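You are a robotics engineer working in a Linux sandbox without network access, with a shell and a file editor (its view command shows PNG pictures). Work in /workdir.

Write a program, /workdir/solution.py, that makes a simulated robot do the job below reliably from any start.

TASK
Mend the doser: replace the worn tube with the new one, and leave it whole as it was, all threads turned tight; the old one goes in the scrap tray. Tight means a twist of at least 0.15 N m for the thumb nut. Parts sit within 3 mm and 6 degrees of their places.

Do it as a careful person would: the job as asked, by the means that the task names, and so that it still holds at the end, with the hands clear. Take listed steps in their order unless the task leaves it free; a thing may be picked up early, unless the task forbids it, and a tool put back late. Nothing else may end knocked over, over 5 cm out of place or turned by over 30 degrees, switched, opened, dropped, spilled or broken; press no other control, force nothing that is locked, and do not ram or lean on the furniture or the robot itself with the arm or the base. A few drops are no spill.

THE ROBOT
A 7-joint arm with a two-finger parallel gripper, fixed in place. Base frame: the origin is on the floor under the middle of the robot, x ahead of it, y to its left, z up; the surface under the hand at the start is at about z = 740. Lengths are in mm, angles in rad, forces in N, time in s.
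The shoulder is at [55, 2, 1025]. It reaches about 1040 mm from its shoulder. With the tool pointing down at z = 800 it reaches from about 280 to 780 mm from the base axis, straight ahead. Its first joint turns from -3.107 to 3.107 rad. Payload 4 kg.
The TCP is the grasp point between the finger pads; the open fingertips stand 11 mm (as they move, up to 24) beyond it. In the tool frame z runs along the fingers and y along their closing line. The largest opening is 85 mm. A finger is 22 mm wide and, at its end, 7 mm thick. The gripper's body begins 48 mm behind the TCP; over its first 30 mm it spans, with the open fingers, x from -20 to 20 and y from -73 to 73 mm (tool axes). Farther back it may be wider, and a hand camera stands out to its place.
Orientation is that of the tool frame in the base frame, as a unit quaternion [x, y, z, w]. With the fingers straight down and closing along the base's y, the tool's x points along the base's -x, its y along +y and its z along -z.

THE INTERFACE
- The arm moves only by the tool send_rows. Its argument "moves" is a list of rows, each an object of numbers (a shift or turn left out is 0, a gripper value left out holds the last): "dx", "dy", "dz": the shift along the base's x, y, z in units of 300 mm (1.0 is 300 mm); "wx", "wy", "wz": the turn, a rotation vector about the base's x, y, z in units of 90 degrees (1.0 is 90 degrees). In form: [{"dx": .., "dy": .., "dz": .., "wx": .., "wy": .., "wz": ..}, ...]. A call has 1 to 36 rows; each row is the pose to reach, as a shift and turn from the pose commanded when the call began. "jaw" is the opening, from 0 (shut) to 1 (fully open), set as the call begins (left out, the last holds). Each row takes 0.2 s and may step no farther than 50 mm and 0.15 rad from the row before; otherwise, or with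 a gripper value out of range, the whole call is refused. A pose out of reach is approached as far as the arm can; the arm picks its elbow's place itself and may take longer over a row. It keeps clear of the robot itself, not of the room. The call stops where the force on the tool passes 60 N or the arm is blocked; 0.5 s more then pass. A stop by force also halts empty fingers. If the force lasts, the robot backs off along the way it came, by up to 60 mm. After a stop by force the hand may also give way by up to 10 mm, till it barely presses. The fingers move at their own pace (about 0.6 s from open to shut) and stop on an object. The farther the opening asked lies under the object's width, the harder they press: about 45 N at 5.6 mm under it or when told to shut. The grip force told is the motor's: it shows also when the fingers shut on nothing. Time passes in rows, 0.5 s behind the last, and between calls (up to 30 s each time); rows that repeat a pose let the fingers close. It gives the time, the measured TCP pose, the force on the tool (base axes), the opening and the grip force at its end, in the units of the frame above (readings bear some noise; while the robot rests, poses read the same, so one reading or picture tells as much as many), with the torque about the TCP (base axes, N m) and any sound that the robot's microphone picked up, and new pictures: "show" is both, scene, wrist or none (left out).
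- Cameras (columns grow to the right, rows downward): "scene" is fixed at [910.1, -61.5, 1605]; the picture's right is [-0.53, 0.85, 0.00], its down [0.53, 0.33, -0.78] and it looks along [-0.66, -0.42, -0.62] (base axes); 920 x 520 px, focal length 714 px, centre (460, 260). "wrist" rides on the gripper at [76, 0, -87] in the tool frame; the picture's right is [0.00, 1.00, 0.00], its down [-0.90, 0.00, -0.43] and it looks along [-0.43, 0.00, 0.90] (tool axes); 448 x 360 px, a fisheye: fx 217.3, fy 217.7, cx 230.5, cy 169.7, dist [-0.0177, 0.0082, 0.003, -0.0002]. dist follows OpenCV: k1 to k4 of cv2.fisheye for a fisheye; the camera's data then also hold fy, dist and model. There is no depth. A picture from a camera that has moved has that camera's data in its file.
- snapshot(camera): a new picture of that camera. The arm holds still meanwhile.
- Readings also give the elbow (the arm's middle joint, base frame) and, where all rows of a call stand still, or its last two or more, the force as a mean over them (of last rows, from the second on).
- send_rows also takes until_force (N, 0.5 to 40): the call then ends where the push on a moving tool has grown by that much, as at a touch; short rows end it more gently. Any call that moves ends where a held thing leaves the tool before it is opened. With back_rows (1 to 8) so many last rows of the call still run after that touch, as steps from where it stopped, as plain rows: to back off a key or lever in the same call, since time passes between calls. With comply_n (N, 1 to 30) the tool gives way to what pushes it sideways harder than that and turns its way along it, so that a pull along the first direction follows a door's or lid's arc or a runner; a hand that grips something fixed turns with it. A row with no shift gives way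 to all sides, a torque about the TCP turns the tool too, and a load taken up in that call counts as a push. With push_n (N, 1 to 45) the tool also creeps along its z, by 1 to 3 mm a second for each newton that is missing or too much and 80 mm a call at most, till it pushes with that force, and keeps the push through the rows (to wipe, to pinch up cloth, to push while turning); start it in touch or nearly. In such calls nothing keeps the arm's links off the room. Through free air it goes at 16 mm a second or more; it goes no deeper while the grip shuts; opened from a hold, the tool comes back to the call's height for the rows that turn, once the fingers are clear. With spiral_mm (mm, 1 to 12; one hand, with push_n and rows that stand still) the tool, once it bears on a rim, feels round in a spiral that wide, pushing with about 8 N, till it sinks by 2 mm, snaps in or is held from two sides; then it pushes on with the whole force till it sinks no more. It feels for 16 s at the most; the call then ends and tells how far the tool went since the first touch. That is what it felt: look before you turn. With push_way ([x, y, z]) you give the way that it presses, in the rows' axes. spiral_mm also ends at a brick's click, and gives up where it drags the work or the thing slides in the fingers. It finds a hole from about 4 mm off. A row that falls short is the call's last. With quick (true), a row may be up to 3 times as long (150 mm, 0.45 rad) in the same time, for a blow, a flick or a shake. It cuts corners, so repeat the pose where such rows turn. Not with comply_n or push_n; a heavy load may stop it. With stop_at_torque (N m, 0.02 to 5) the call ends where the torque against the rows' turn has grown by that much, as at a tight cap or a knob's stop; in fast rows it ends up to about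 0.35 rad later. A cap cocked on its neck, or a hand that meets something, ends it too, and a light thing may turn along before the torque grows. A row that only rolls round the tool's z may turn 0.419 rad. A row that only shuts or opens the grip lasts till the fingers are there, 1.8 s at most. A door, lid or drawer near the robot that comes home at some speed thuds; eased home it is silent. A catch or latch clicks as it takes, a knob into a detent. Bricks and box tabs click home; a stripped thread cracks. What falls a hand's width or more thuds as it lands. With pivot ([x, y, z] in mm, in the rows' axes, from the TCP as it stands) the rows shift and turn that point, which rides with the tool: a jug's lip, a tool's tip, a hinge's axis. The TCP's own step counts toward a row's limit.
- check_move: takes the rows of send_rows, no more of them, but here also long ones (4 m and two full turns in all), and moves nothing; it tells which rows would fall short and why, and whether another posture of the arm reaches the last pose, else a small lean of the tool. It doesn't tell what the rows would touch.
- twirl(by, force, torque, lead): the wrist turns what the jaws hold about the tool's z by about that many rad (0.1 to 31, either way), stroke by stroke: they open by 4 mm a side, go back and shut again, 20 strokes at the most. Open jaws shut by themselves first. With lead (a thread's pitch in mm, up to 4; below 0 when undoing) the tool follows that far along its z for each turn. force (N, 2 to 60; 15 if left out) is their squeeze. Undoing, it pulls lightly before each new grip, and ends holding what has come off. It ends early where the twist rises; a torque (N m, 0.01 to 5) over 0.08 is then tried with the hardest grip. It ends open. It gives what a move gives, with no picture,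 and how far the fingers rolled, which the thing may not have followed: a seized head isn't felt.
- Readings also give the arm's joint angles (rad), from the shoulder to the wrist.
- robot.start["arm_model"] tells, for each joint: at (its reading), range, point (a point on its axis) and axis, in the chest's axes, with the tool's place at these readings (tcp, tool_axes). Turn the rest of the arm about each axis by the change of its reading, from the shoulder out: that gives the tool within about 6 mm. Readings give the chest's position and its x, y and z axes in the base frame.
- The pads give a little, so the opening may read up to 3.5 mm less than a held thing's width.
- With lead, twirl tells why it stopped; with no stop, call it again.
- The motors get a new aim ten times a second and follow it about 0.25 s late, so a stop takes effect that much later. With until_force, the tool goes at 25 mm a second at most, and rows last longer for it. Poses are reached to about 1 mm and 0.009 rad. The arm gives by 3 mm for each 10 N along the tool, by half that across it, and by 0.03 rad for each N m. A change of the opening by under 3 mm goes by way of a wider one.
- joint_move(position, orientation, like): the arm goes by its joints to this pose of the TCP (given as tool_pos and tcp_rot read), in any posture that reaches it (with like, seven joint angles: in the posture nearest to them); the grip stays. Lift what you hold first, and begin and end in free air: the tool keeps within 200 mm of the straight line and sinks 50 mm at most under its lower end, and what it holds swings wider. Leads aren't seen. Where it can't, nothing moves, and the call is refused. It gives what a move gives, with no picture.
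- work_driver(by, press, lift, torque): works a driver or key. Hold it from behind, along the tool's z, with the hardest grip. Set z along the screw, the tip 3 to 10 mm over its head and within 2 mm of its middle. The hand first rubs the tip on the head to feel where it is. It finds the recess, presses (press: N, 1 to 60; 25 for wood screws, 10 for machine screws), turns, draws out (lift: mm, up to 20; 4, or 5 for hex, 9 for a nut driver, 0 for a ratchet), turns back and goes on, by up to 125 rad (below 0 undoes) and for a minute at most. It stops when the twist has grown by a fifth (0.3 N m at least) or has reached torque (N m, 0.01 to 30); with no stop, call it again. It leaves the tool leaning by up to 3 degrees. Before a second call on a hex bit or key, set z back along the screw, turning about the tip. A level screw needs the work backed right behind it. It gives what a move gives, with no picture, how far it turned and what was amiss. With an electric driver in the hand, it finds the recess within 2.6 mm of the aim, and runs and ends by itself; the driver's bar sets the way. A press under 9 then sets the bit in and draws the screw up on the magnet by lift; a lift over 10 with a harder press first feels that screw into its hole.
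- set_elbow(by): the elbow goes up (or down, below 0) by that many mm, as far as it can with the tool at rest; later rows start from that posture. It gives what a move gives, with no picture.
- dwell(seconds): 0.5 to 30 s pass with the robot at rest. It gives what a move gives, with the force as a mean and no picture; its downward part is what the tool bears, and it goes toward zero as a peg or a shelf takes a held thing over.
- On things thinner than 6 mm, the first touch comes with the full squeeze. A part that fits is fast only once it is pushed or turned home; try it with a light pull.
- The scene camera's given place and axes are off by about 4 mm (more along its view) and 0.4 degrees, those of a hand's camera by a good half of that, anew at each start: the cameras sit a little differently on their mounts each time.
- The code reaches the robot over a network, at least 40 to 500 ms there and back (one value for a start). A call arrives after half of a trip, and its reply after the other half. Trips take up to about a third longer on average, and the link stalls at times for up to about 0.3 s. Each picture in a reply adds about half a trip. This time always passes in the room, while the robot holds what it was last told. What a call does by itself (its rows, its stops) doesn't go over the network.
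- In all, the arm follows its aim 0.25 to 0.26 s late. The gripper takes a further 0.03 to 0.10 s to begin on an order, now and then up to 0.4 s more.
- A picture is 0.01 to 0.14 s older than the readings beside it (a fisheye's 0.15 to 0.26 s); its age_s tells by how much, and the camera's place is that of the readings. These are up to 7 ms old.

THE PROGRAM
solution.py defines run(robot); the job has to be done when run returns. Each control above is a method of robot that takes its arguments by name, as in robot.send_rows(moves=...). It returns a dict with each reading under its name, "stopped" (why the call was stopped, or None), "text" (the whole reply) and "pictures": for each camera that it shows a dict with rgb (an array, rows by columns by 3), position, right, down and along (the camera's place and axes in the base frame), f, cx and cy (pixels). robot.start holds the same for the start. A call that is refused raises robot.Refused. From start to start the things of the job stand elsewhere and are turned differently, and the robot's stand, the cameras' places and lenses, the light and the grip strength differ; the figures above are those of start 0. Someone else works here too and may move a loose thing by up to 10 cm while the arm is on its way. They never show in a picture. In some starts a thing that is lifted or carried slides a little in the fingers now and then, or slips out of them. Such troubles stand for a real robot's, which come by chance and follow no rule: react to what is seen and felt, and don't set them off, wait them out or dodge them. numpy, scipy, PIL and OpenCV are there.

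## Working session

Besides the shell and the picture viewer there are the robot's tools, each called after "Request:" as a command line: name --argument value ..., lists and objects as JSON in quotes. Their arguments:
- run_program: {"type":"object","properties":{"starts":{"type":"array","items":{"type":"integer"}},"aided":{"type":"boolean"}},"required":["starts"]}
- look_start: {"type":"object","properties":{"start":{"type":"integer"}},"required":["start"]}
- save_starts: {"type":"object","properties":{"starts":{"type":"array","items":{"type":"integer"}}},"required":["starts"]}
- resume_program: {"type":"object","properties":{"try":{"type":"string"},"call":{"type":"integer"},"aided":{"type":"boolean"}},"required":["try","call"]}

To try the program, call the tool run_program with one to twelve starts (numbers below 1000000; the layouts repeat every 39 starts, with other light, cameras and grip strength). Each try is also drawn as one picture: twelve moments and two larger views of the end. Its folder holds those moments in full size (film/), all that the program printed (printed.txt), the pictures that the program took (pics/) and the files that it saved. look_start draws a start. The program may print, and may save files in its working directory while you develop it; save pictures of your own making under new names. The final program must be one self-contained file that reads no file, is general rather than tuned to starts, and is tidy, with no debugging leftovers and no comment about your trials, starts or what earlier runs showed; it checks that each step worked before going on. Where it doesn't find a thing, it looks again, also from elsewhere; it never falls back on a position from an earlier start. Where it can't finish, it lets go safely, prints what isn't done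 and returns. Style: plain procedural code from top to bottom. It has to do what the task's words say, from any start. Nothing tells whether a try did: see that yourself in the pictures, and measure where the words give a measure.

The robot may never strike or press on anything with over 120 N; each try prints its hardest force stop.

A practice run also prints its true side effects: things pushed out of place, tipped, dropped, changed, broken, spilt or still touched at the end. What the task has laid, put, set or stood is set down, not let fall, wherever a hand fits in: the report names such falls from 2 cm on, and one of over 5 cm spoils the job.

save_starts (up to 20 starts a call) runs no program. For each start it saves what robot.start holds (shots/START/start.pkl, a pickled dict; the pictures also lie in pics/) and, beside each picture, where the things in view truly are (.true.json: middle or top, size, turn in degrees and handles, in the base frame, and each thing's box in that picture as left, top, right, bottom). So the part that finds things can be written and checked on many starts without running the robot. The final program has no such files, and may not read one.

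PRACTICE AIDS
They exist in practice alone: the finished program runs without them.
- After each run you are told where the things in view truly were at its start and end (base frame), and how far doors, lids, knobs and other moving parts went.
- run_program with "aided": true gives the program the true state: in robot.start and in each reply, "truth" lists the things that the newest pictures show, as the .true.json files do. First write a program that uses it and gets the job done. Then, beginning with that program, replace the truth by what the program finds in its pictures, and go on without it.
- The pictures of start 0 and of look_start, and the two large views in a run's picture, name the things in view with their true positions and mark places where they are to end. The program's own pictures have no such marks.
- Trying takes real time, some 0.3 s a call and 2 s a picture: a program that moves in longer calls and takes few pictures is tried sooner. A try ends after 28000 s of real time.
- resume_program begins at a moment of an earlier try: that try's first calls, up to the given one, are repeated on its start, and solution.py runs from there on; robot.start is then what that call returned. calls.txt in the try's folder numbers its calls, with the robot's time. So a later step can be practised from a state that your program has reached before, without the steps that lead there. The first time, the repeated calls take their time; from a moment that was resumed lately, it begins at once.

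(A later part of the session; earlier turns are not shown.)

```bash
cd /workdir && ls && cat build.sh && cat m0_head.py m1_geom.py
```

```text
bak
base.py
build.sh
cal012.pkl
dev.py
e1.py
e2.py
e3.py
e4.py
e5.py
e6.py
ed.py
fin.py
grips.sh
m0_head.py
m1_geom.py
m2_cam.py
m3_arm.py
m4_find.py
m5_job.py
mont.py
mounts012.pkl
o0.txt
o1.txt
pics
pr.sh
r.py
res0.pkl
res1.pkl
runs
shots
sm.sh
solution.py
start0
t1.py
t10.py
t11.py
t12.py
t13.py
t14.py
t2.py
t3.py
t4.py
t5.py
t6.py
t7.py
t8.py
t9.py
v
vis.py
x_dev.py
#!/bin/bash
cd /workdir
if [ "$1" = final ]; then cat m[0-9]_*.py | grep -v '# DEV$' > solution.py
else cat m[0-9]_*.py x_dev.py $2 > solution.py; fi
python3 -c "import ast;ast.parse(open('solution.py').read())" && wc -l solution.py
"""Mend the doser: open it, swap the worn tube for the new one and close it again.

Lengths are in mm, angles in rad, and poses are 4 x 4 matrices in the base frame.
"""

import itertools

import cv2
import numpy as np
from scipy import ndimage
from scipy.spatial.transform import Rotation

TABLE = 740.0
CARRY = TABLE + 110                # a foot or fingertip at this height clears all but the leaflet
LOOKOUT = TABLE + 300              # the hand at this height clears the leaflet too
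TIGHT = 0.25                       # N m, safely over the twist that the task asks for
PITCH = 1.0
THREAD = 6.0                       # a nut that rests on its thread stands this far above its seat
NUT_STROKE = 1.8                   # the wrist starts this far from its middle for a stroke on a nut
WRIST_RANGE = 2.25                 # beyond this turn of the wrist the elbow swings out
MOUNT_ERROR = (2.5, 2.5, 3.5, 0.005, 0.005, 0.005)
WOOD_TONE = np.array([0.15, 0.25, 5.3], np.float32)
UP = np.array([0.0, 0.0, 1.0])

state = {"mount": np.zeros(6)}


# ---------------------------------------------------------------- frames


def wrap(angle):
    return (angle + np.pi) % (2 * np.pi) - np.pi


def unit(v):
    return v / (np.linalg.norm(v, axis=-1, keepdims=True) + 1e-12)


def frame(position=(0, 0, 0), turn=(0, 0, 0)):
    """A 4 x 4 pose from a position and a rotation vector."""
    pose = np.eye(4)
    pose[:3, :3] = Rotation.from_rotvec(turn).as_matrix()
    pose[:3, 3] = position
    return pose


def level(position, yaw=0.0):
    return frame(position, (0, 0, yaw))


def downward(position, yaw):
    """The tool pointing straight down, its camera on the side of yaw."""
    return level(position, yaw) @ frame(turn=(np.pi, 0, 0))


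def shifted(pose, by):
    return frame(by) @ pose


def raised(pose, by):
    return shifted(pose, (0, 0, by))


def turned(pose, turn, about=None):
    about = pose[:3, 3] if about is None else about
    return frame(about, turn) @ frame(-about) @ pose


def place(pose, points):
    return np.asarray(points, float) @ pose[:3, :3].T + pose[:3, 3]


def yaw_of(pose):
    return np.arctan2(pose[1, 0], pose[0, 0])


def tilt_of(pose):
    return np.arccos(np.clip(pose[2, 2], -1, 1))


def turn_between(first, second):
    return Rotation.from_matrix(second[:3, :3] @ first[:3, :3].T).as_rotvec()


def gap(first, second):
    """The level distance between two poses."""
    return np.linalg.norm(first[:2, 3] - second[:2, 3])


def heading(angle):
    return np.array([np.cos(angle), np.sin(angle), 0.0])


# ---------------------------------------------------------------- shapes


def ring(radius, x=0.0, start=0.0, end=2 * np.pi):
    angles = np.linspace(start, end, max(12, int(radius * abs(end - start) / 1.5)))
    return np.stack([x + radius * np.cos(angles), radius * np.sin(angles)], 1)


def box(x0, x1, y0, y1):
    return np.array([[x0, y0], [x1, y0], [x1, y1], [x0, y1], [x0, y0]], float)


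def horseshoe(outer, inner, leg):
    return np.vstack([[[outer, -leg]], ring(outer, end=np.pi), [[-outer, -leg], [-inner, -leg]],
                      ring(inner, start=np.pi, end=0), [[inner, -leg], [outer, -leg]]])


def solid(*prisms):
    """Edge samples, and maps of the bottom and top, of prisms (outline, bottom, top, rounding).

    An outline runs anticlockwise round matter and clockwise round a hole.
    """
    samples = []
    bottoms, tops = np.full((400, 400), 1e3), np.full((400, 400), -1e3)
    for outline, bottom, top, rounding in prisms:
        for a, b in zip(outline, outline[1:]):
            count = int(np.ceil(np.linalg.norm(b - a) / 2.5))
            along = unit(b - a)
            samples += [[*(a + (b - a) * (k + 0.5) / count), along[1], -along[0], bottom, top, rounding]
                        for k in range(count)]
        if cv2.contourArea(outline.astype(np.float32), oriented=True) > 1:
            inside = cv2.fillPoly(np.zeros((400, 400), np.uint8), [np.round(outline * 2 + 200).astype(np.int32)], 1) > 0
            bottoms[inside], tops[inside] = np.minimum(bottoms[inside], bottom), np.maximum(tops[inside], top)
    return {"samples": np.array(samples), "bottoms": bottoms, "tops": tops}


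def cells_of(points):
    """Where points in a shape's frame lie in its maps."""
    cells = np.clip(np.round(points[..., :2] * 2 + 200).astype(int), 0, 399)
    return cells[..., 1], cells[..., 0]


def visible_edges(shape, eye):
    """Points, tangents and outward normals of the edges seen from eye, in the shape's frame."""
    x, y, nx, ny, bottom, top, rounding = shape["samples"].T
    normal = np.stack([nx, ny, 0 * nx], 1)
    tangent = np.cross(UP, normal)
    upper, lower = np.stack([x, y, top], 1), np.stack([x, y, bottom], 1)
    view = unit(eye - upper)
    facing = (view * normal).sum(1) > 0
    side = unit(np.cross(tangent, view))
    side *= np.sign((side * normal).sum(1))[:, None]
    wall = np.abs(side[:, 2]) * (top - bottom) / np.linalg.norm(eye - upper, axis=1)
    above = (eye[2] > (bottom + top) / 2)[:, None]
    near, far = np.where(above, upper, lower), np.where(above, lower, upper)
    outline = np.where(facing[:, None], far, near) + side * rounding[:, None]
    crease = facing & (wall > 0.02) & (rounding == 0)
    flanks = np.flatnonzero((facing[1:] != facing[:-1]) & ((normal[1:] * normal[:-1]).sum(1) > 0.9))
    flanks = np.array([(x[k], y[k], z, *UP, *normal[k]) for k in flanks
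                       for z in np.arange(bottom[k] + 1, top[k], 2)]).reshape(-1, 9)
    points, tangent, side = np.hsplit(np.vstack([np.hstack([outline, tangent, side]),
                                                 np.hstack([near, tangent, side])[crease], flanks]), 3)
    starts = points + unit(side * (1, 1, 0))
    rays = starts[:, None] + unit(eye - points)[:, None] * np.arange(1, 70, 2)[:, None]
    cells, heights = cells_of(rays[:, 1:]), np.stack([rays[:, 1:, 2], rays[:, :-1, 2]])
    seen = ~((shape["tops"][cells] > heights.min(0)) & (shape["bottoms"][cells] < heights.max(0))).any(1)
    return points[seen], tangent[seen], side[seen]


def moved(prisms, x=0.0, y=0.0, z=0.0):
    return [(outline + (x, y), bottom + z, top + z, rounding) for outline, bottom, top, rounding in prisms]


# A part's origin is the middle of its foot; the doser's is on the table under the rotor's shaft,
# with x through the studs and y towards the bend of the tube.
BODY = [(box(-71.6, 71.6, -73.4, 55.4), 4, 47.2, 2.5), (horseshoe(45.9, 41.7, 39.7), 51, 74, 0)]
NUT = [(ring(12.3), 6, 18, 0), (ring(7), 0, 6, 0)] + [(ring(3.5)[::-1], z, z, 0) for z in (0, 18)]
ROLLER = [(ring(12.2), 19, 19, 0), (ring(8.5), 0, 16, 0)] + [(ring(3.3)[::-1], z, z, 0) for z in (0, 19)]
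KNOB = [(ring(9.6), 11, 23, 0)]
PLATE = [(box(-73, 73, -46, 46), 0, 4, 0)] + [(ring(3.5, x)[::-1], 3, 3, 0) for x in (60, -60)]
BRIDGE = [(box(-49, 49, -5.85, 5.85), 0.5, 22, 0)]
LOOP = moved([(horseshoe(35.4, 35.4, 51), 4.5, 4.5, 3.3)], y=58)
RIM = [(box(-74, 74, -94, 94), 22, 24, 0)]
POSTS = [(ring(7, x), 51, 74, 0) for x in (60, -60)]

# Bounds on redness, yellowness and brightness, relative to the table's wood.
BLACK = ((-0.45, -0.55, -3.0), (0.06, 0.0, -0.3))
GREY = ((-0.37, -0.45, -0.6), (-0.09, -0.1, 0.25))
WHITE = ((-0.32, -0.38, -0.15), (-0.03, -0.07, 0.9))
BROWN = ((-0.12, -0.08, -1.2), (0.2, 0.35, 0.05))
ORANGE = ((0.06, 0.0, -1.2), (0.9, 1.3, 0.35))
RED = ((0.3, -0.4, -1.3), (1.3, 0.05, -0.1))

# For each kind of thing: its shape, some points of known colour, and for the parts the width between the
# fingers, the opening to approach with, the TCP's height over the foot and the depth of the seat.
KINDS = {
    "doser": {"prisms": BODY + POSTS, "colour": GREY,
              "spots": [(x, y, 50) for x in (-64, 64) for y in (-65, -35, 30, 45)]},
    "tray": {"prisms": RIM, "colour": RED, "spots": [(x, y, 10) for x, y in ring(45)]},
    "nut": {"prisms": NUT, "colour": BLACK, "spots": [(x, y, 18) for x, y in ring(8)],
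            "width": 25, "opening": 40, "hold": 27.5, "depth": 10, "lying": 1.57},
    "roller": {"prisms": ROLLER, "colour": ORANGE, "spots": [(x, y, 19) for x, y in ring(8)],
               "width": 25, "opening": 31.5, "hold": 31, "depth": 18, "lying": 1.35},
    "cover": {"prisms": KNOB + PLATE, "colour": BLACK, "spots": [(x, y, 23) for x, y in ring(5)],
              "width": 20, "opening": 40, "hold": 31.5, "depth": 14},
    "tube": {"prisms": BRIDGE + LOOP, "colour": WHITE, "spots": [(x, 0, 22) for x in range(-40, 41, 8)],
             "width": 12, "opening": 28, "hold": 29.5, "depth": 24},
}
THINGS = {
    "doser": dict(KINDS["doser"], kind="doser"),
    "scrap tray": dict(KINDS["tray"], kind="tray"),
    "first nut": dict(KINDS["nut"], kind="nut", seat=(60, 0, 78)),
    "second nut": dict(KINDS["nut"], kind="nut", seat=(-60, 0, 78)),
    "cover": dict(KINDS["cover"], kind="cover", seat=(0, 0, 74)),
    "first roller": dict(KINDS["roller"], kind="roller", seat=(21, 0, 53)),
    "second roller": dict(KINDS["roller"], kind="roller", seat=(-21, 0, 53)),
    "worn tube": dict(KINDS["tube"], kind="tube", seat=(0, -58, 50), colour=BROWN),
    "new tube": dict(KINDS["tube"], kind="tube", seat=(0, -58, 50)),
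}
NUTS, ROLLERS = ("first nut", "second nut"), ("first roller", "second roller")
ROUND = NUTS + ROLLERS


def shape_of(name):
    """A thing's shape; the doser's includes the opaque parts that are on it now."""
    prisms = list(THINGS[name]["prisms"])
    if name == "doser":
        for part in sorted(state["fitted"]):
            prisms += moved(KNOB if part == "cover" else THINGS[part]["prisms"], *THINGS[part]["seat"])
    return solid(*prisms)


def corners(name):
    return np.array([(x, y, z) for outline, bottom, top, _ in THINGS[name]["prisms"]
                     for x, y in outline for z in (bottom, top)])


def underside(name, pose):
    return place(pose, corners(name))[:, 2].min()


def stood(name, point, tilt, toward):
    """A round part resting on a point, with its top tilted toward a bearing."""
    pose = level(point, toward) @ frame(turn=(0, tilt, 0)) @ frame((0, 0, -10))
    return raised(pose, point[2] - underside(name, pose))
```

```bash
cd /workdir && cat m2_cam.py m3_arm.py
```

```text
# ---------------------------------------------------------------- pictures


def fingertip(opening):
    """How far the fingertips stand beyond the TCP."""
    return np.interp(opening, (0, 25, 40, 60, 85), (24.2, 23.7, 22.4, 19.0, 11.0))


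def camera_pose(view, mount=None):
    """Where a picture was taken from, with the hand camera's mounting error taken out."""
    if view["opening"] is None:
        return view["given"]
    mount = state["mount"] if mount is None else mount
    return view["given"] @ frame(mount[:3], mount[3:])


def project(view, points, mount=None):
    camera = camera_pose(view, mount)
    v = (points - camera[:3, 3]) @ camera[:3, :3]
    if view.get("model") == "fisheye":
        radius = np.hypot(v[..., 0], v[..., 1]) + 1e-9
        angle = np.arctan2(radius, v[..., 2])
        scale = angle * np.polyval([*view["dist"][::-1], 1], angle ** 2) / radius
    else:
        scale = 1 / np.maximum(v[..., 2], 1)
    return np.stack([view["cx"] + view["f"] * scale * v[..., 0],
                     view["cy"] + view.get("fy", view["f"]) * scale * v[..., 1]], -1) - 0.5


def sample(image, pixels, how=cv2.INTER_LINEAR):
    return cv2.remap(image, np.clip(pixels, -9, 9999).astype(np.float32), None, how)


def finger_blocks(opening):
    """The corners of the gripper's convex pieces, in the tool frame."""
    half, tip = opening / 2, fingertip(opening)
    pieces = [[(11, half, tip), (11, half + 7.5, tip), (11, half, tip - 38), (11, half + 7.5, tip - 38)],
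              [(8, half + 7, tip - 2), (8, half + 14, tip - 4), (8, half + 16, tip - 38), (8, half + 7, tip - 38)],
              [(19, half - 1, tip - 39), (15, half + 32, tip - 34), (20, 5, -58), (20, 73, -48)],
              [(38, 0, -60), (38, 70, -60), (38, 0, -85), (38, 70, -85), (0, 0, -48), (0, 70, -48)]]
    return [np.array([(sx * x, sy * y, z) for x, y, z in piece for sx in (1, -1)], float)
            for piece in pieces for sy in (1, -1)]


def make_view(picture, tool, opening):
    """A picture with its pose and a mask of the pixels that show the room."""
    view = dict(picture, tool=tool, opening=opening, given=np.eye(4))
    view["given"][:3] = np.column_stack([picture[k] for k in ("right", "down", "along", "position")])
    view["colour"] = np.asarray(picture["rgb"], np.float32)
    clear = np.zeros(view["colour"].shape[:2], np.uint8)
    clear[2:-2, 2:-2] = 1
    if opening is not None:
        rows, columns = np.indices(clear.shape)
        clear[np.hypot(columns - view["cx"], rows - view["cy"]) > 1.05 * view["f"]] = 0
        clear[rows > view["cy"] + 0.58 * view["f"]] = 0
        for block in finger_blocks(opening):
            hull = cv2.convexHull(np.round(project(view, place(tool, block))).astype(np.int32))
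            cv2.fillConvexPoly(clear, hull, 0)
        margin = 5 if state["mount"].any() else 17
        clear = cv2.erode(clear, np.ones((margin, margin), np.uint8))
    view["clear"] = clear
    smooth = cv2.GaussianBlur(view["colour"], (0, 0), 0.8) + 8
    red, green, blue = np.log(smooth).transpose(2, 0, 1)
    tone = np.dstack([red - green, green - blue, green])
    warm = (clear > 0) & (red > green) & (red - green < 0.4) & (red - blue > 0.12) & (green > np.log(80))
    view["tone"] = tone - (np.median(tone[warm], axis=0) if warm.sum() > 2000 else WOOD_TONE)
    return view


def tone_at(view, points):
    """Redness, yellowness and brightness at some points, as logs relative to the table's wood."""
    pixels = project(view, points)[None]
    seen = sample(view["clear"], pixels, cv2.INTER_NEAREST)[0] > 0
    return np.median(sample(view["tone"], pixels)[0][seen], axis=0) if seen.any() else np.full(3, np.nan)


def match_edges(view, shape, pose, reach, mount):
    """For each visible edge point, the strongest change of colour within reach pixels across it."""
    eye = place(np.linalg.inv(pose), camera_pose(view, mount)[:3, 3])
    points, tangent, _ = visible_edges(shape, eye)
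    pixels = project(view, place(pose, points), mount)
    along = unit(project(view, place(pose, points + 0.1 * tangent), mount) - pixels)
    across = along[:, ::-1] * (1, -1)
    steps = np.arange(-reach - 1.5, reach + 1.6, 0.5)
    lines = pixels[:, None] + across[:, None] * steps[:, None]
    colours = sum(sample(view["colour"], lines + along[:, None] * k, cv2.INTER_CUBIC) for k in (-1, 0, 1)) / 3
    slope = np.linalg.norm(colours[:, 2:] - colours[:, :-2], axis=2)
    before, middle, after = slope[:, :-2], slope[:, 1:-1], slope[:, 2:]
    clear = sample(view["clear"], lines[:, 2:-2], cv2.INTER_NEAREST) > 0
    peaks = middle * ((middle >= before) & (middle > after) & (middle > 5) & clear)
    best = (np.arange(len(points)), np.argmax(peaks * np.exp(-(steps[2:-2] / reach) ** 2), axis=1))
    bend = np.minimum(before[best] - 2 * middle[best] + after[best], -1e-6)
    offset = steps[2:-2][best[1]] + np.clip(0.25 * (before[best] - after[best]) / bend, -0.5, 0.5)
    keep = clear[:, clear.shape[1] // 2]
    weight = np.minimum(peaks[best] / 20, 1)
    return points[keep], (pixels + across * offset[:, None])[keep], across[keep], weight[keep]


def fit(views, shape, guess, freedom, reaches=(6, 4, 3, 2, 2), calibrate=False):
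    """Move a shape from guess till its edges lie on the pictures' edges.

    freedom holds the expected errors of the guess (three shifts and three turns).
    With calibrate the hand camera's mount is fitted too. Gives the pose and the share of edges found.
    """
    scale = np.array([*freedom, *(MOUNT_ERROR if calibrate else np.zeros(6))])
    values = np.concatenate([np.zeros(6), state["mount"]])
    free = np.flatnonzero(scale)

    def posed(v):
        return shifted(turned(guess, v[3:6]), v[:3])

    def misses(v):
        pose = posed(v)
        return np.concatenate([((project(view, place(pose, points), v[6:]) - found) * across).sum(1)
                               for view, (points, found, across, _) in zip(views, matches)])

    for reach in reaches:
        matches = [match_edges(view, shape, posed(values), reach, values[6:]) for view in views]
        strength = np.concatenate([match[3] for match in matches])
        if len(strength) < 12:
            return guess, 0.0
        for _ in range(3):
            miss = misses(values)
            slopes = np.stack([(misses(values + 0.01 * scale * (np.arange(12) == k)) - miss) / 0.01
                               for k in free], 1)
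            weighted = slopes.T * strength / (1 + (miss / (0.25 * reach)) ** 2)
            values[free] -= scale[free] * np.linalg.solve(weighted @ slopes + np.eye(len(free)),
                                                          weighted @ miss + values[free] / scale[free])
    if calibrate:
        state["mount"] = values[6:]
    return posed(values), np.mean((np.abs(misses(values)) < 0.8) & (strength > 0))


def level_grid(centre, radius, cell, height):
    steps = np.arange(-radius, radius + cell / 2, cell)
    x, y = np.meshgrid(centre[0] + steps, centre[1] + steps)
    return np.dstack([x, y, np.full_like(x, height)])


def candidates(view, shape, centre, radius, yaws, count=4):
    """Level poses round centre at which the shape's upper edges agree best with the picture's edges."""
    cell = np.clip(np.linalg.norm(camera_pose(view)[:3, 3] - centre) / view["f"] * 1.5, 1.5, 3.0)
    samples = shape["samples"]
    half = int(np.hypot(samples[:, 0], samples[:, 1]).max() / cell) + 3
    layers = []
    for top in np.unique(samples[:, 5]):
        grid = level_grid(centre, radius + half * cell, cell, centre[2] + top)
        pixels = project(view, grid)
        flat = sample(view["colour"], pixels)
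        dx, dy = cv2.Sobel(flat, -1, 1, 0, scale=1 / 8), cv2.Sobel(flat, -1, 0, 1, scale=1 / 8)
        tensor = cv2.GaussianBlur(np.dstack([(dx * dx - dy * dy).sum(2), 2 * (dx * dy).sum(2),
                                             (dx * dx + dy * dy).sum(2)]), (0, 0), 0.8)
        clear = sample(view["clear"], pixels, cv2.INTER_NEAREST)[..., None]
        layers.append((samples[samples[:, 5] == top], clear * tensor[..., :2] / (tensor[..., 2:] + 60)))
    best, best_yaw = -np.inf, 0.0
    for yaw in yaws:
        score = 0
        for part, edges in layers:
            normal = (part[:, 2] + 1j * part[:, 3]) * np.exp(1j * yaw)
            point = ((part[:, 0] + 1j * part[:, 1]) * np.exp(1j * yaw) + normal * part[:, 6]) / cell
            template = np.zeros((2 * half + 1, 2 * half + 1, 2), np.float32)
            np.add.at(template, (np.round(point.imag + half).astype(int), np.round(point.real + half).astype(int)),
                      np.stack([(normal ** 2).real, (normal ** 2).imag], 1))
            score = score + cv2.matchTemplate(edges, template, cv2.TM_CCORR) / len(samples)
        best_yaw, best = np.where(score > best, yaw, best_yaw), np.maximum(best, score)
    rows, columns = np.nonzero((best == ndimage.maximum_filter(best, 9)) & (best > 0.1))
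    order = np.argsort(-best[rows, columns])[:count]
    state["scores"] = best[rows, columns][order]  # DEV
    return [level((*grid[r + half, c + half, :2], centre[2]), best_yaw[r, c])
            for r, c in zip(rows[order], columns[order])]


# ---------------------------------------------------------------- the arm


def note(reply, in_step=False):
    """Keep a reply's readings. Unless the arm is known to be in step, its aim is taken from them."""
    state["reading"] = reply
    state["tool"] = frame(reply["tool_pos"], Rotation.from_quat(reply["tcp_rot"]).as_rotvec())
    if not in_step:
        state["aim"], state["steps"] = state["tool"], 1
    return reply


def opening():
    return state["reading"]["gripper_width"]


def follow(poses, **options):
    """Send the tool through poses, one row each. Tells whether it went all the way."""
    for first in range(0, len(poses), 36):
        aim, chunk = state["aim"], poses[first:first + 36]
        rows = [dict(zip(("dx", "dy", "dz", "wx", "wy", "wz"),
                         map(float, [*(pose - aim)[:3, 3] / 300, *turn_between(aim, pose) / (np.pi / 2)])))
                for pose in chunk]
        reply = state["robot"].send_rows(moves=rows, **options)
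        note(reply, in_step=not reply["stopped"])
        if reply["stopped"]:
            return False
        state["aim"] = chunk[-1]
    aim, tool = state["aim"], state["tool"]
    if "jaw" not in options and np.linalg.norm((tool - aim)[:3, 3]) < 4:
        state["steps"] = min(state["steps"] + 1, 4)
        state["aim"] = between(aim, tool, 1 / state["steps"])
    return True


def between(first, second, share):
    return shifted(turned(first, turn_between(first, second) * share), (second - first)[:3, 3] * share)


def line(start, goal, step):
    count = int(np.ceil(max(np.linalg.norm((goal - start)[:3, 3]) / step,
                            np.linalg.norm(turn_between(start, goal)) / 0.12, 1)))
    return [between(start, goal, k / count) for k in range(1, count + 1)]


def slide(goal, step=20, rest=0, **options):
    return follow(line(state["aim"], goal, step) + [goal] * rest, **options)


def set_jaw(width):
    follow([state["aim"]], jaw=width / 85)


def bearing(point):
    return np.arctan2(point[1] - state["shoulder"][1], point[0] - state["shoulder"][0])


def wrist_turn(pose):
    """About the last joint's angle at this tool pose."""
    return wrap(yaw_of(pose) - bearing(pose[:3, 3]))


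def overreach(pose):
    return np.linalg.norm(place(pose, (0, 0, -state["hand"])) - state["shoulder"]) - state["span"]


def reachable(pose, slack=3.0):
    """The pose, leant outward about the fingertips as far as it takes to come within reach."""
    axis, tips = np.cross(heading(bearing(pose[:3, 3])), UP), place(pose, (0, 0, 20))
    for lean in np.arange(0, 1.0, 0.002):
        leant = turned(pose, axis * lean, tips)
        if overreach(leant) < -slack:
            break
    return leant


def untilted(pose):
    """Split a tool pose into its yaw and its lean from straight down."""
    axis = np.cross(-UP, pose[:3, 2])
    lean = unit(axis) * np.arctan2(np.linalg.norm(axis), -pose[2, 2])
    return yaw_of(turned(pose, -lean)), lean


def swing(start, goal):
    """Poses from start to goal that turn the wrist the way its range allows."""
    (yaw, lean), (goal_yaw, goal_lean) = untilted(start), untilted(goal)
    here, there = bearing(start[:3, 3]), bearing(goal[:3, 3])
    joint = state["reading"]["joint angles"][6]
    turn = wrap(goal_yaw - there) - joint - wrap(yaw - here - joint) + wrap(there - here)
    shift = (goal - start)[:3, 3]
    count = int(np.ceil(max(np.linalg.norm(shift) / 35, (abs(turn) + np.linalg.norm(goal_lean - lean)) / 0.13, 1)))
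    return [turned(downward(start[:3, 3] + shift * s, yaw + turn * s), lean + (goal_lean - lean) * s)
            for s in np.arange(1, count + 1) / count]


def lowest(tool):
    """The height of the lowest point of the fingers, and of what they hold, at a tool pose."""
    fingers = place(tool, np.vstack(finger_blocks(opening())[:2]))[:, 2].min()
    return min(fingers, underside(state["held"], tool @ state["grip"])) if state["held"] else fingers


def travel(goal, height=CARRY):
    """Go up, across and down to goal, and come to rest there."""
    aim = state["aim"]
    start, end = (reachable(raised(pose, max(0, height - lowest(pose)))) for pose in (aim, goal))
    goal = reachable(goal)
    arrived = follow(line(aim, start, 25) + swing(start, end) + line(end, goal, 25) + [goal])
    if not arrived and not state["held"]:
        raise RuntimeError("the arm was stopped on its way: " + state["reading"]["stopped"])
    return arrived


def settle(goal):
    """Slide to goal and work off the arm's scatter."""
    slide(goal, step=8, rest=1)
    for _ in range(3):
        miss = (place(goal, (0, 0, 25)) - place(state["tool"], (0, 0, 25))) * (1, 1, 0)
        if np.linalg.norm(miss) < 0.6:
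            break
        slide(shifted(state["aim"], 0.7 * miss))


def lower(height, step, force=3):
    """Go straight down to a height. Tells whether something was touched on the way."""
    return not slide(raised(state["aim"], height - state["aim"][2, 3]), step, until_force=force)


def raise_elbow():
    """Get above everything and bring the arm into its plain elbow-up posture."""
    slide(raised(state["aim"], LOOKOUT + 60 - state["aim"][2, 3]), step=35)
    joints, position = state["reading"]["joint angles"], state["aim"][:3, 3]
    if abs(joints[2]) > 0.3:
        turn = np.clip(joints[6], -1.75, 1.75)
        goal = downward(position, bearing(position) + turn)
        try:
            note(state["robot"].joint_move(position=position.tolist(),
                                           orientation=Rotation.from_matrix(goal[:3, :3]).as_quat().tolist(),
                                           like=[float(bearing(position)), 0.2, 0, 1.5, 0, 1.45, float(turn)]))
        except state["robot"].Refused:
            print("The arm keeps the posture that it started in.")
```

```bash
cd /workdir && cat m4_find.py
```

```text
# ---------------------------------------------------------------- finding things


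def look(camera="wrist"):
    picture = state["robot"].snapshot(camera=camera)["pictures"][camera]
    return make_view(picture, state["tool"], opening() if camera == "wrist" else None)


def has_colour(view, name, pose):
    low, high = THINGS[name]["colour"]
    tone = tone_at(view, place(pose, THINGS[name]["spots"]))
    return np.all((tone > low) & (tone < high))


def confirm(views, name, guess, freedom=None, reaches=(5, 3, 2, 2)):
    """The thing's pose close to guess and the share of its edges that show; no share if its colour is wrong."""
    if freedom is None:
        freedom = (4, 4, 0, 0, 0, 0.1)
        if THINGS[name]["kind"] == "tube" and camera_pose(views[0])[2, 3] < LOOKOUT:
            freedom = (4, 4, 3, 0.02, 0.02, 0.1)
    pose, share = fit(views, shape_of(name), guess, freedom, reaches)
    trace_fit(views, name, guess, pose, share)  # DEV
    return pose, share * any(has_colour(view, name, pose) for view in views)


def likeliest(results):
    return max(results, key=lambda result: result[1], default=(None, 0))


def search(view, name, centre, radius):
    """The pose of a large thing that lies level within radius of centre, or None."""
    yaws = np.radians(np.arange(0, 180 if name in ("scrap tray", "cover") else 360, 6))
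    pose, share = likeliest(confirm([view], name, guess)
                            for guess in candidates(view, shape_of(name), centre, radius, yaws, 12)
                            if has_colour(view, name, guess) and overreach(reachable(downward(guess[:3, 3], 0))) < 0)
    if share < (0.45 if name in ("doser", "cover", "scrap tray") else 0.66):
        return None
    if name == "cover" and pose[:3, 0] @ state["poses"][name][:3, 0] < 0:
        pose = turned(pose, UP * np.pi)
    return pose


def on_table(point):
    return np.array([point[0], point[1], TABLE])


def scene_middle(view):
    return view["position"] + view["along"] * (TABLE - view["position"][2]) / view["along"][2]


def survey(point):
    """Three pictures from high above a point, with the hand camera turned to all sides."""
    out = bearing(point)
    distance = np.clip(np.linalg.norm((point - state["shoulder"])[:2]), 380, 570)
    position = on_table(state["shoulder"]) + heading(out) * distance + UP * (LOOKOUT - TABLE)
    side = 1.75 if state["reading"]["joint angles"][6] > 0 else -1.75
    views = []
    for turn in (side, 0, -side):
        travel(downward(position, out + turn), LOOKOUT - 20)
        views.append(look())
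    return views


def search_table(name):
    """Look for a thing on the whole table: with the scene camera, then with the hand from several places."""
    scene = look("scene")
    middle = scene_middle(scene)
    pose = search(scene, name, middle, 600)
    aside = np.cross(UP, heading(bearing(middle)))
    for shift in (0, 280, -280):
        if pose is None:
            set_jaw(85)
            for view in survey(middle + aside * shift) + [look("scene")]:
                pose = search(view, name, middle + aside * shift, 550) if pose is None else pose
    if pose is None:
        raise RuntimeError(f"the {name} is nowhere to be seen")
    return pose


def calibrate():
    """Find the doser, and with it the hand camera's true mount, from all round. Gives the pictures."""
    doser = search_table("doser")
    for _ in range(3):
        high = survey(doser[:3, 3])
        found = [pose for view in high[::-1] if (pose := search(view, "doser", doser[:3, 3], 140)) is not None]
        if not found:
            doser = search_table("doser")
            continue
        doser, near = found[0], []
        side = 1.75 if state["reading"]["joint angles"][6] > 0 else -1.75
        for turn, height in ((side, 135), (0, 135), (-side, 135)):
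            travel(downward(doser[:3, 3] + UP * height, bearing(doser[:3, 3]) + turn))
            near.append(look())
        shape = shape_of("doser")
        doser, _ = fit(high + near, shape, doser, (5, 5, 0, 0, 0, 0.1), (10, 8, 6, 4, 3, 2, 2), calibrate=True)
        shares = [fit([view], shape, doser, (0.1, 0.1, 0, 0, 0, 0), (2,))[1] for view in high + near]
        log("calibrated", state["mount"].round(4), np.round(shares, 2))  # DEV
        if min(shares[3:]) > 0.5 and np.median(shares[:3]) > 0.4:
            state["poses"]["doser"] = doser
            return high + near
        state["mount"] = np.zeros(6)
    raise RuntimeError("the pictures of the doser do not agree")


def see(view, name):
    """Update a thing's pose from a picture; it may have been moved. Tells whether it shows."""
    known = state["poses"][name]
    pose, share = confirm([view], name, known)
    if share < (0.5 if name in ("doser", "cover", "scrap tray", "worn tube") else 0.62):
        pose = None if name in ROUND else search(view, name, known[:3, 3], 150)
    if pose is not None:
        state["poses"][name] = pose
    return pose is not None


def seat_of(name):
    return state["poses"]["doser"] @ frame(THINGS[name]["seat"])


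def side_views(point):
    """Two pictures of a place, taken from the doser's side of it."""
    toward = state["poses"]["doser"][:3, 3] - point
    views = []
    for yaw in sorted(bearing(point) + np.linspace(-2.1, 2.1, 5), key=lambda yaw: -heading(yaw) @ toward)[:2]:
        travel(downward(on_table(point) + heading(yaw) * 20 + UP * (CARRY - TABLE + 20), yaw))
        views.append(look())
    return views


def patches(views, name):
    """Places on the table or the doser where the pictures agree on a small patch of a part's colour."""
    low, high = THINGS[name]["colour"]
    masks = [view["clear"] * (1 + np.all((view["tone"] > low) & (view["tone"] < high), axis=2).astype(np.uint8))
             for view in views]
    known = [seat_of(part) if part in state["fitted"] else state["poses"][part]
             for part in (*ROUND, "cover") if part != name and THINGS[part]["colour"] == (low, high)]
    found = []
    for floor, radius in ((0, 600), (50, 75), (78, 75)):
        grid = level_grid(state["poses"]["doser"][:3, 3], radius, 3, TABLE + floor + 13)
        seen = np.array([sample(mask, project(view, grid), cv2.INTER_NEAREST) for view, mask in zip(views, masks)])
        hits = (seen == 2).sum(0)
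        agreed = (hits >= 2) * (hits / np.maximum((seen > 0).sum(0), 1)) ** 2
        score = ndimage.gaussian_filter(agreed, 2) - ndimage.gaussian_filter(agreed, 7)
        for cell in zip(*np.nonzero((score == ndimage.maximum_filter(score, 7)) & (score > 0.2))):
            spot = downward(grid[cell] - UP * 13, 0)
            if all(np.linalg.norm((spot - pose)[:3, 3]) > 17 for pose in known) and overreach(reachable(spot)) < 0:
                found.append((score[cell], spot[:3, 3]))
    log("patches", [(round(s, 2), *p.round()) for s, p in sorted(found, key=lambda r: -r[0])[:6]])  # DEV
    return [point for _, point in sorted(found, key=lambda result: -result[0])]


def best_stance(views, name, point):
    """How a round part lies at a point: upright, on its head or on its side. Gives its pose and share of edges."""
    guesses = [stood(name, point, tilt, 0) for tilt in (0, np.pi)]
    guesses += [stood(name, point, THINGS[name]["lying"], toward) for toward in np.radians(np.arange(0, 360, 30))]
    return likeliest(confirm(views, name, guess, (4, 4, 3, 0.1, 0.1, 0.3), (7, 5, 3, 2, 2)) for guess in guesses)


def find_round(views, name):
    for point in patches(views, name)[:4]:
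        pose, share = best_stance(side_views(point), name, point)
        if share > 0.7:
            return pose
    return None


def find_flat(views, name, centre):
    """The pose of a large thing near centre: level on the table, or else lying or leaning on something."""
    for view in views:
        if (pose := search(view, name, centre, 260)) is not None:
            pose, share = confirm(views, name, pose, (4, 4, 6, 0.1, 0.1, 0.1), (8, 5, 3, 2, 2))
            if share > 0.55:
                return pose
    found = []
    leans = [np.zeros(3)] + [heading(way) * tilt for way in np.radians(np.arange(0, 360, 45)) for tilt in (0.35, 0.7)]
    for middle in centre + np.outer((25, 55, 85), UP):
        for lean in leans:
            leant = dict(views[1], given=turned(views[1]["given"], -lean, middle))
            if (pose := search(leant, name, middle, 110)) is not None:
                found.append(confirm(views, name, turned(pose, lean, middle), (8, 8, 15, 0.2, 0.2, 0.1), (9, 6, 4, 3, 2, 2)))
    pose, share = likeliest(found)
    return pose if share > 0.5 else None


def find_again(name):
    """Look from above for a thing that is not where it was: round that place first, then to both sides."""
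    centre = on_table(state["poses"][name][:3, 3])
    aside = np.cross(UP, heading(bearing(centre)))
    if not state["held"]:
        set_jaw(85)
    for shift in (0, 220, -220):
        views = survey(centre + aside * shift)
        if name in ROUND:
            pose = find_round(views + [look("scene")], name)
        elif "seat" in THINGS[name]:
            pose = find_flat(views, name, centre)
        else:
            pose = search_table(name)
        if pose is not None:
            state["poses"][name] = pose
            return
    if name in ROUND:
        raise RuntimeError(f"the {name} is nowhere to be seen")
    state["poses"][name] = search_table(name)


# ---------------------------------------------------------------- room on the table


def surfaces(view):
    """For each pixel: 0 where the room is hidden, 1 for wood, 2 for a tray's strong colour and 3 for the rest."""
    red, yellow, bright = view["tone"].transpose(2, 0, 1)
    wood = (np.abs(red) < 0.1) & (np.abs(yellow) < 0.13) & (red + yellow > -0.15) & (bright > -0.6)
    tray = (red > 0.3) | (red + yellow < -0.9)
    red, green, blue = cv2.GaussianBlur(view["colour"], (0, 0), 0.8).transpose(2, 0, 1)
    overexposed_wood = (red > 245) & (green > 215) & (green > blue + 10)
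    return view["clear"] * np.select([wood | overexposed_wood, tray], [1, 2], 3).astype(np.uint8)


def map_table(views, scenes):
    """Keep, for a grid round the doser, the rough height of what stands there and how far the table is bare."""
    doser = state["poses"]["doser"]
    for height in (0, 30, 60, 95):
        grid = level_grid(doser[:3, 3], 540, 6, TABLE + height)
        seen = np.array([sample(surfaces(view), project(view, grid), cv2.INTER_NEAREST) for view in views + scenes])
        wood, tray, rest = ((seen[:len(views)] == kind).sum(0) for kind in (1, 2, 3))
        if height == 0:
            heights = 4.0 * np.where(wood + tray + rest, wood <= tray + rest, (seen != 1).all(0))
        else:
            heights[(rest >= 2) & (wood + tray == 0)] = height + 15
    state["room"] = ndimage.distance_transform_edt(np.pad(heights == 0, 1))[1:-1, 1:-1] * 6
    heights[(np.abs(place(np.linalg.inv(doser), grid)[..., :2] + (0, 9)) < (97, 90)).all(2)] = 0
    state["grid"], state["heights"] = grid[..., :2], ndimage.maximum_filter(heights, 3)


def skyline(but, margin):
    """The top of all that stands on the table but one part, widened by a margin, in cells of 2 mm."""
    grid = level_grid(state["grid"].mean((0, 1)), 540, 2, TABLE)
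    tops = TABLE + state["heights"].repeat(3, 0).repeat(3, 1)[1:-1, 1:-1]
    for name, pose in state["poses"].items():
        if name not in (but, "scrap tray", *state["fitted"]):
            tops = np.maximum(tops, pose[2, 3] + shape_of(name)["tops"][cells_of(place(np.linalg.inv(pose), grid))])
    return ndimage.maximum_filter(tops, margin + 1)


def hand_points(width):
    """Points all over the gripper and its camera, in the tool frame."""
    fittings = [np.array([(x, y, z) for x in xs for y in (-15, 15) for z in (-80, -115)]) for xs in ((40, 96), (-62, -38))]
    shares = np.linspace(0, 0.5, 4)[:, None, None, None]
    points = [(block[:, None] * shares + block * (1 - shares)).reshape(-1, 3) for block in finger_blocks(width) + fittings]
    return np.unique(np.round(np.vstack(points) / 2), axis=0) * 2


def overlap(tops, points):
    """How deep each of these points lies under a skyline."""
    cells = np.clip(np.round((points[:, :2] - state["grid"][0, 0]) / 2).astype(int), 0, len(tops) - 1)
    return np.maximum(tops[cells[:, 1], cells[:, 0]] - points[:, 2], 0)


def footprint(name, pose):
    """The middle and radius of a circle round a thing."""
    middle, radius = cv2.minEnclosingCircle(place(pose, corners(name))[:, :2].astype(np.float32))
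    return np.array(middle), radius


def free_spots(name, least=-20):
    """Bare places with room for a part and for the hand, the best and nearest to the doser first."""
    grid, middle = state["grid"], state["grid"].mean((0, 1))
    size = footprint(name, np.eye(4))[1]
    spare = state["room"] - max(size + 10, 62)
    circles = [footprint(other, pose) for other, pose in state["poses"].items() if other != name]
    if name != "cover" and "cover" in state["fitted"]:
        circles += [footprint("cover", level(kept)) for kept in free_spots("cover")[:1]]
    for centre, radius in circles + state["taken"]:
        spare = np.minimum(spare, np.linalg.norm(grid - centre, axis=2) - radius - size - 20)
    spare = np.minimum(spare, np.linalg.norm(grid - state["poses"]["doser"][:2, 3], axis=2) - 140)
    distance = np.linalg.norm(grid - state["shoulder"][:2], axis=2)
    spare[(distance < 340) | (distance > state["span"] - 50)] = -np.inf
    for share in np.linspace(0.4, 1, 13):
        cells = np.round((grid - middle) * share / 6).astype(int) + len(grid) // 2
        spare -= 10 * (state["heights"][cells[..., 1], cells[..., 0]] > 60)
    merit = np.minimum(spare, 25) + 3 * np.minimum(spare, 0) - 0.15 * np.linalg.norm(grid - middle, axis=2)
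    log("spot", name, grid.reshape(-1, 2)[merit.argmax()].round(), "spare", round(spare.flat[merit.argmax()]))  # DEV
    return [on_table(spot) for spot in grid[spare > least][np.argsort(-merit[spare > least])]]
```

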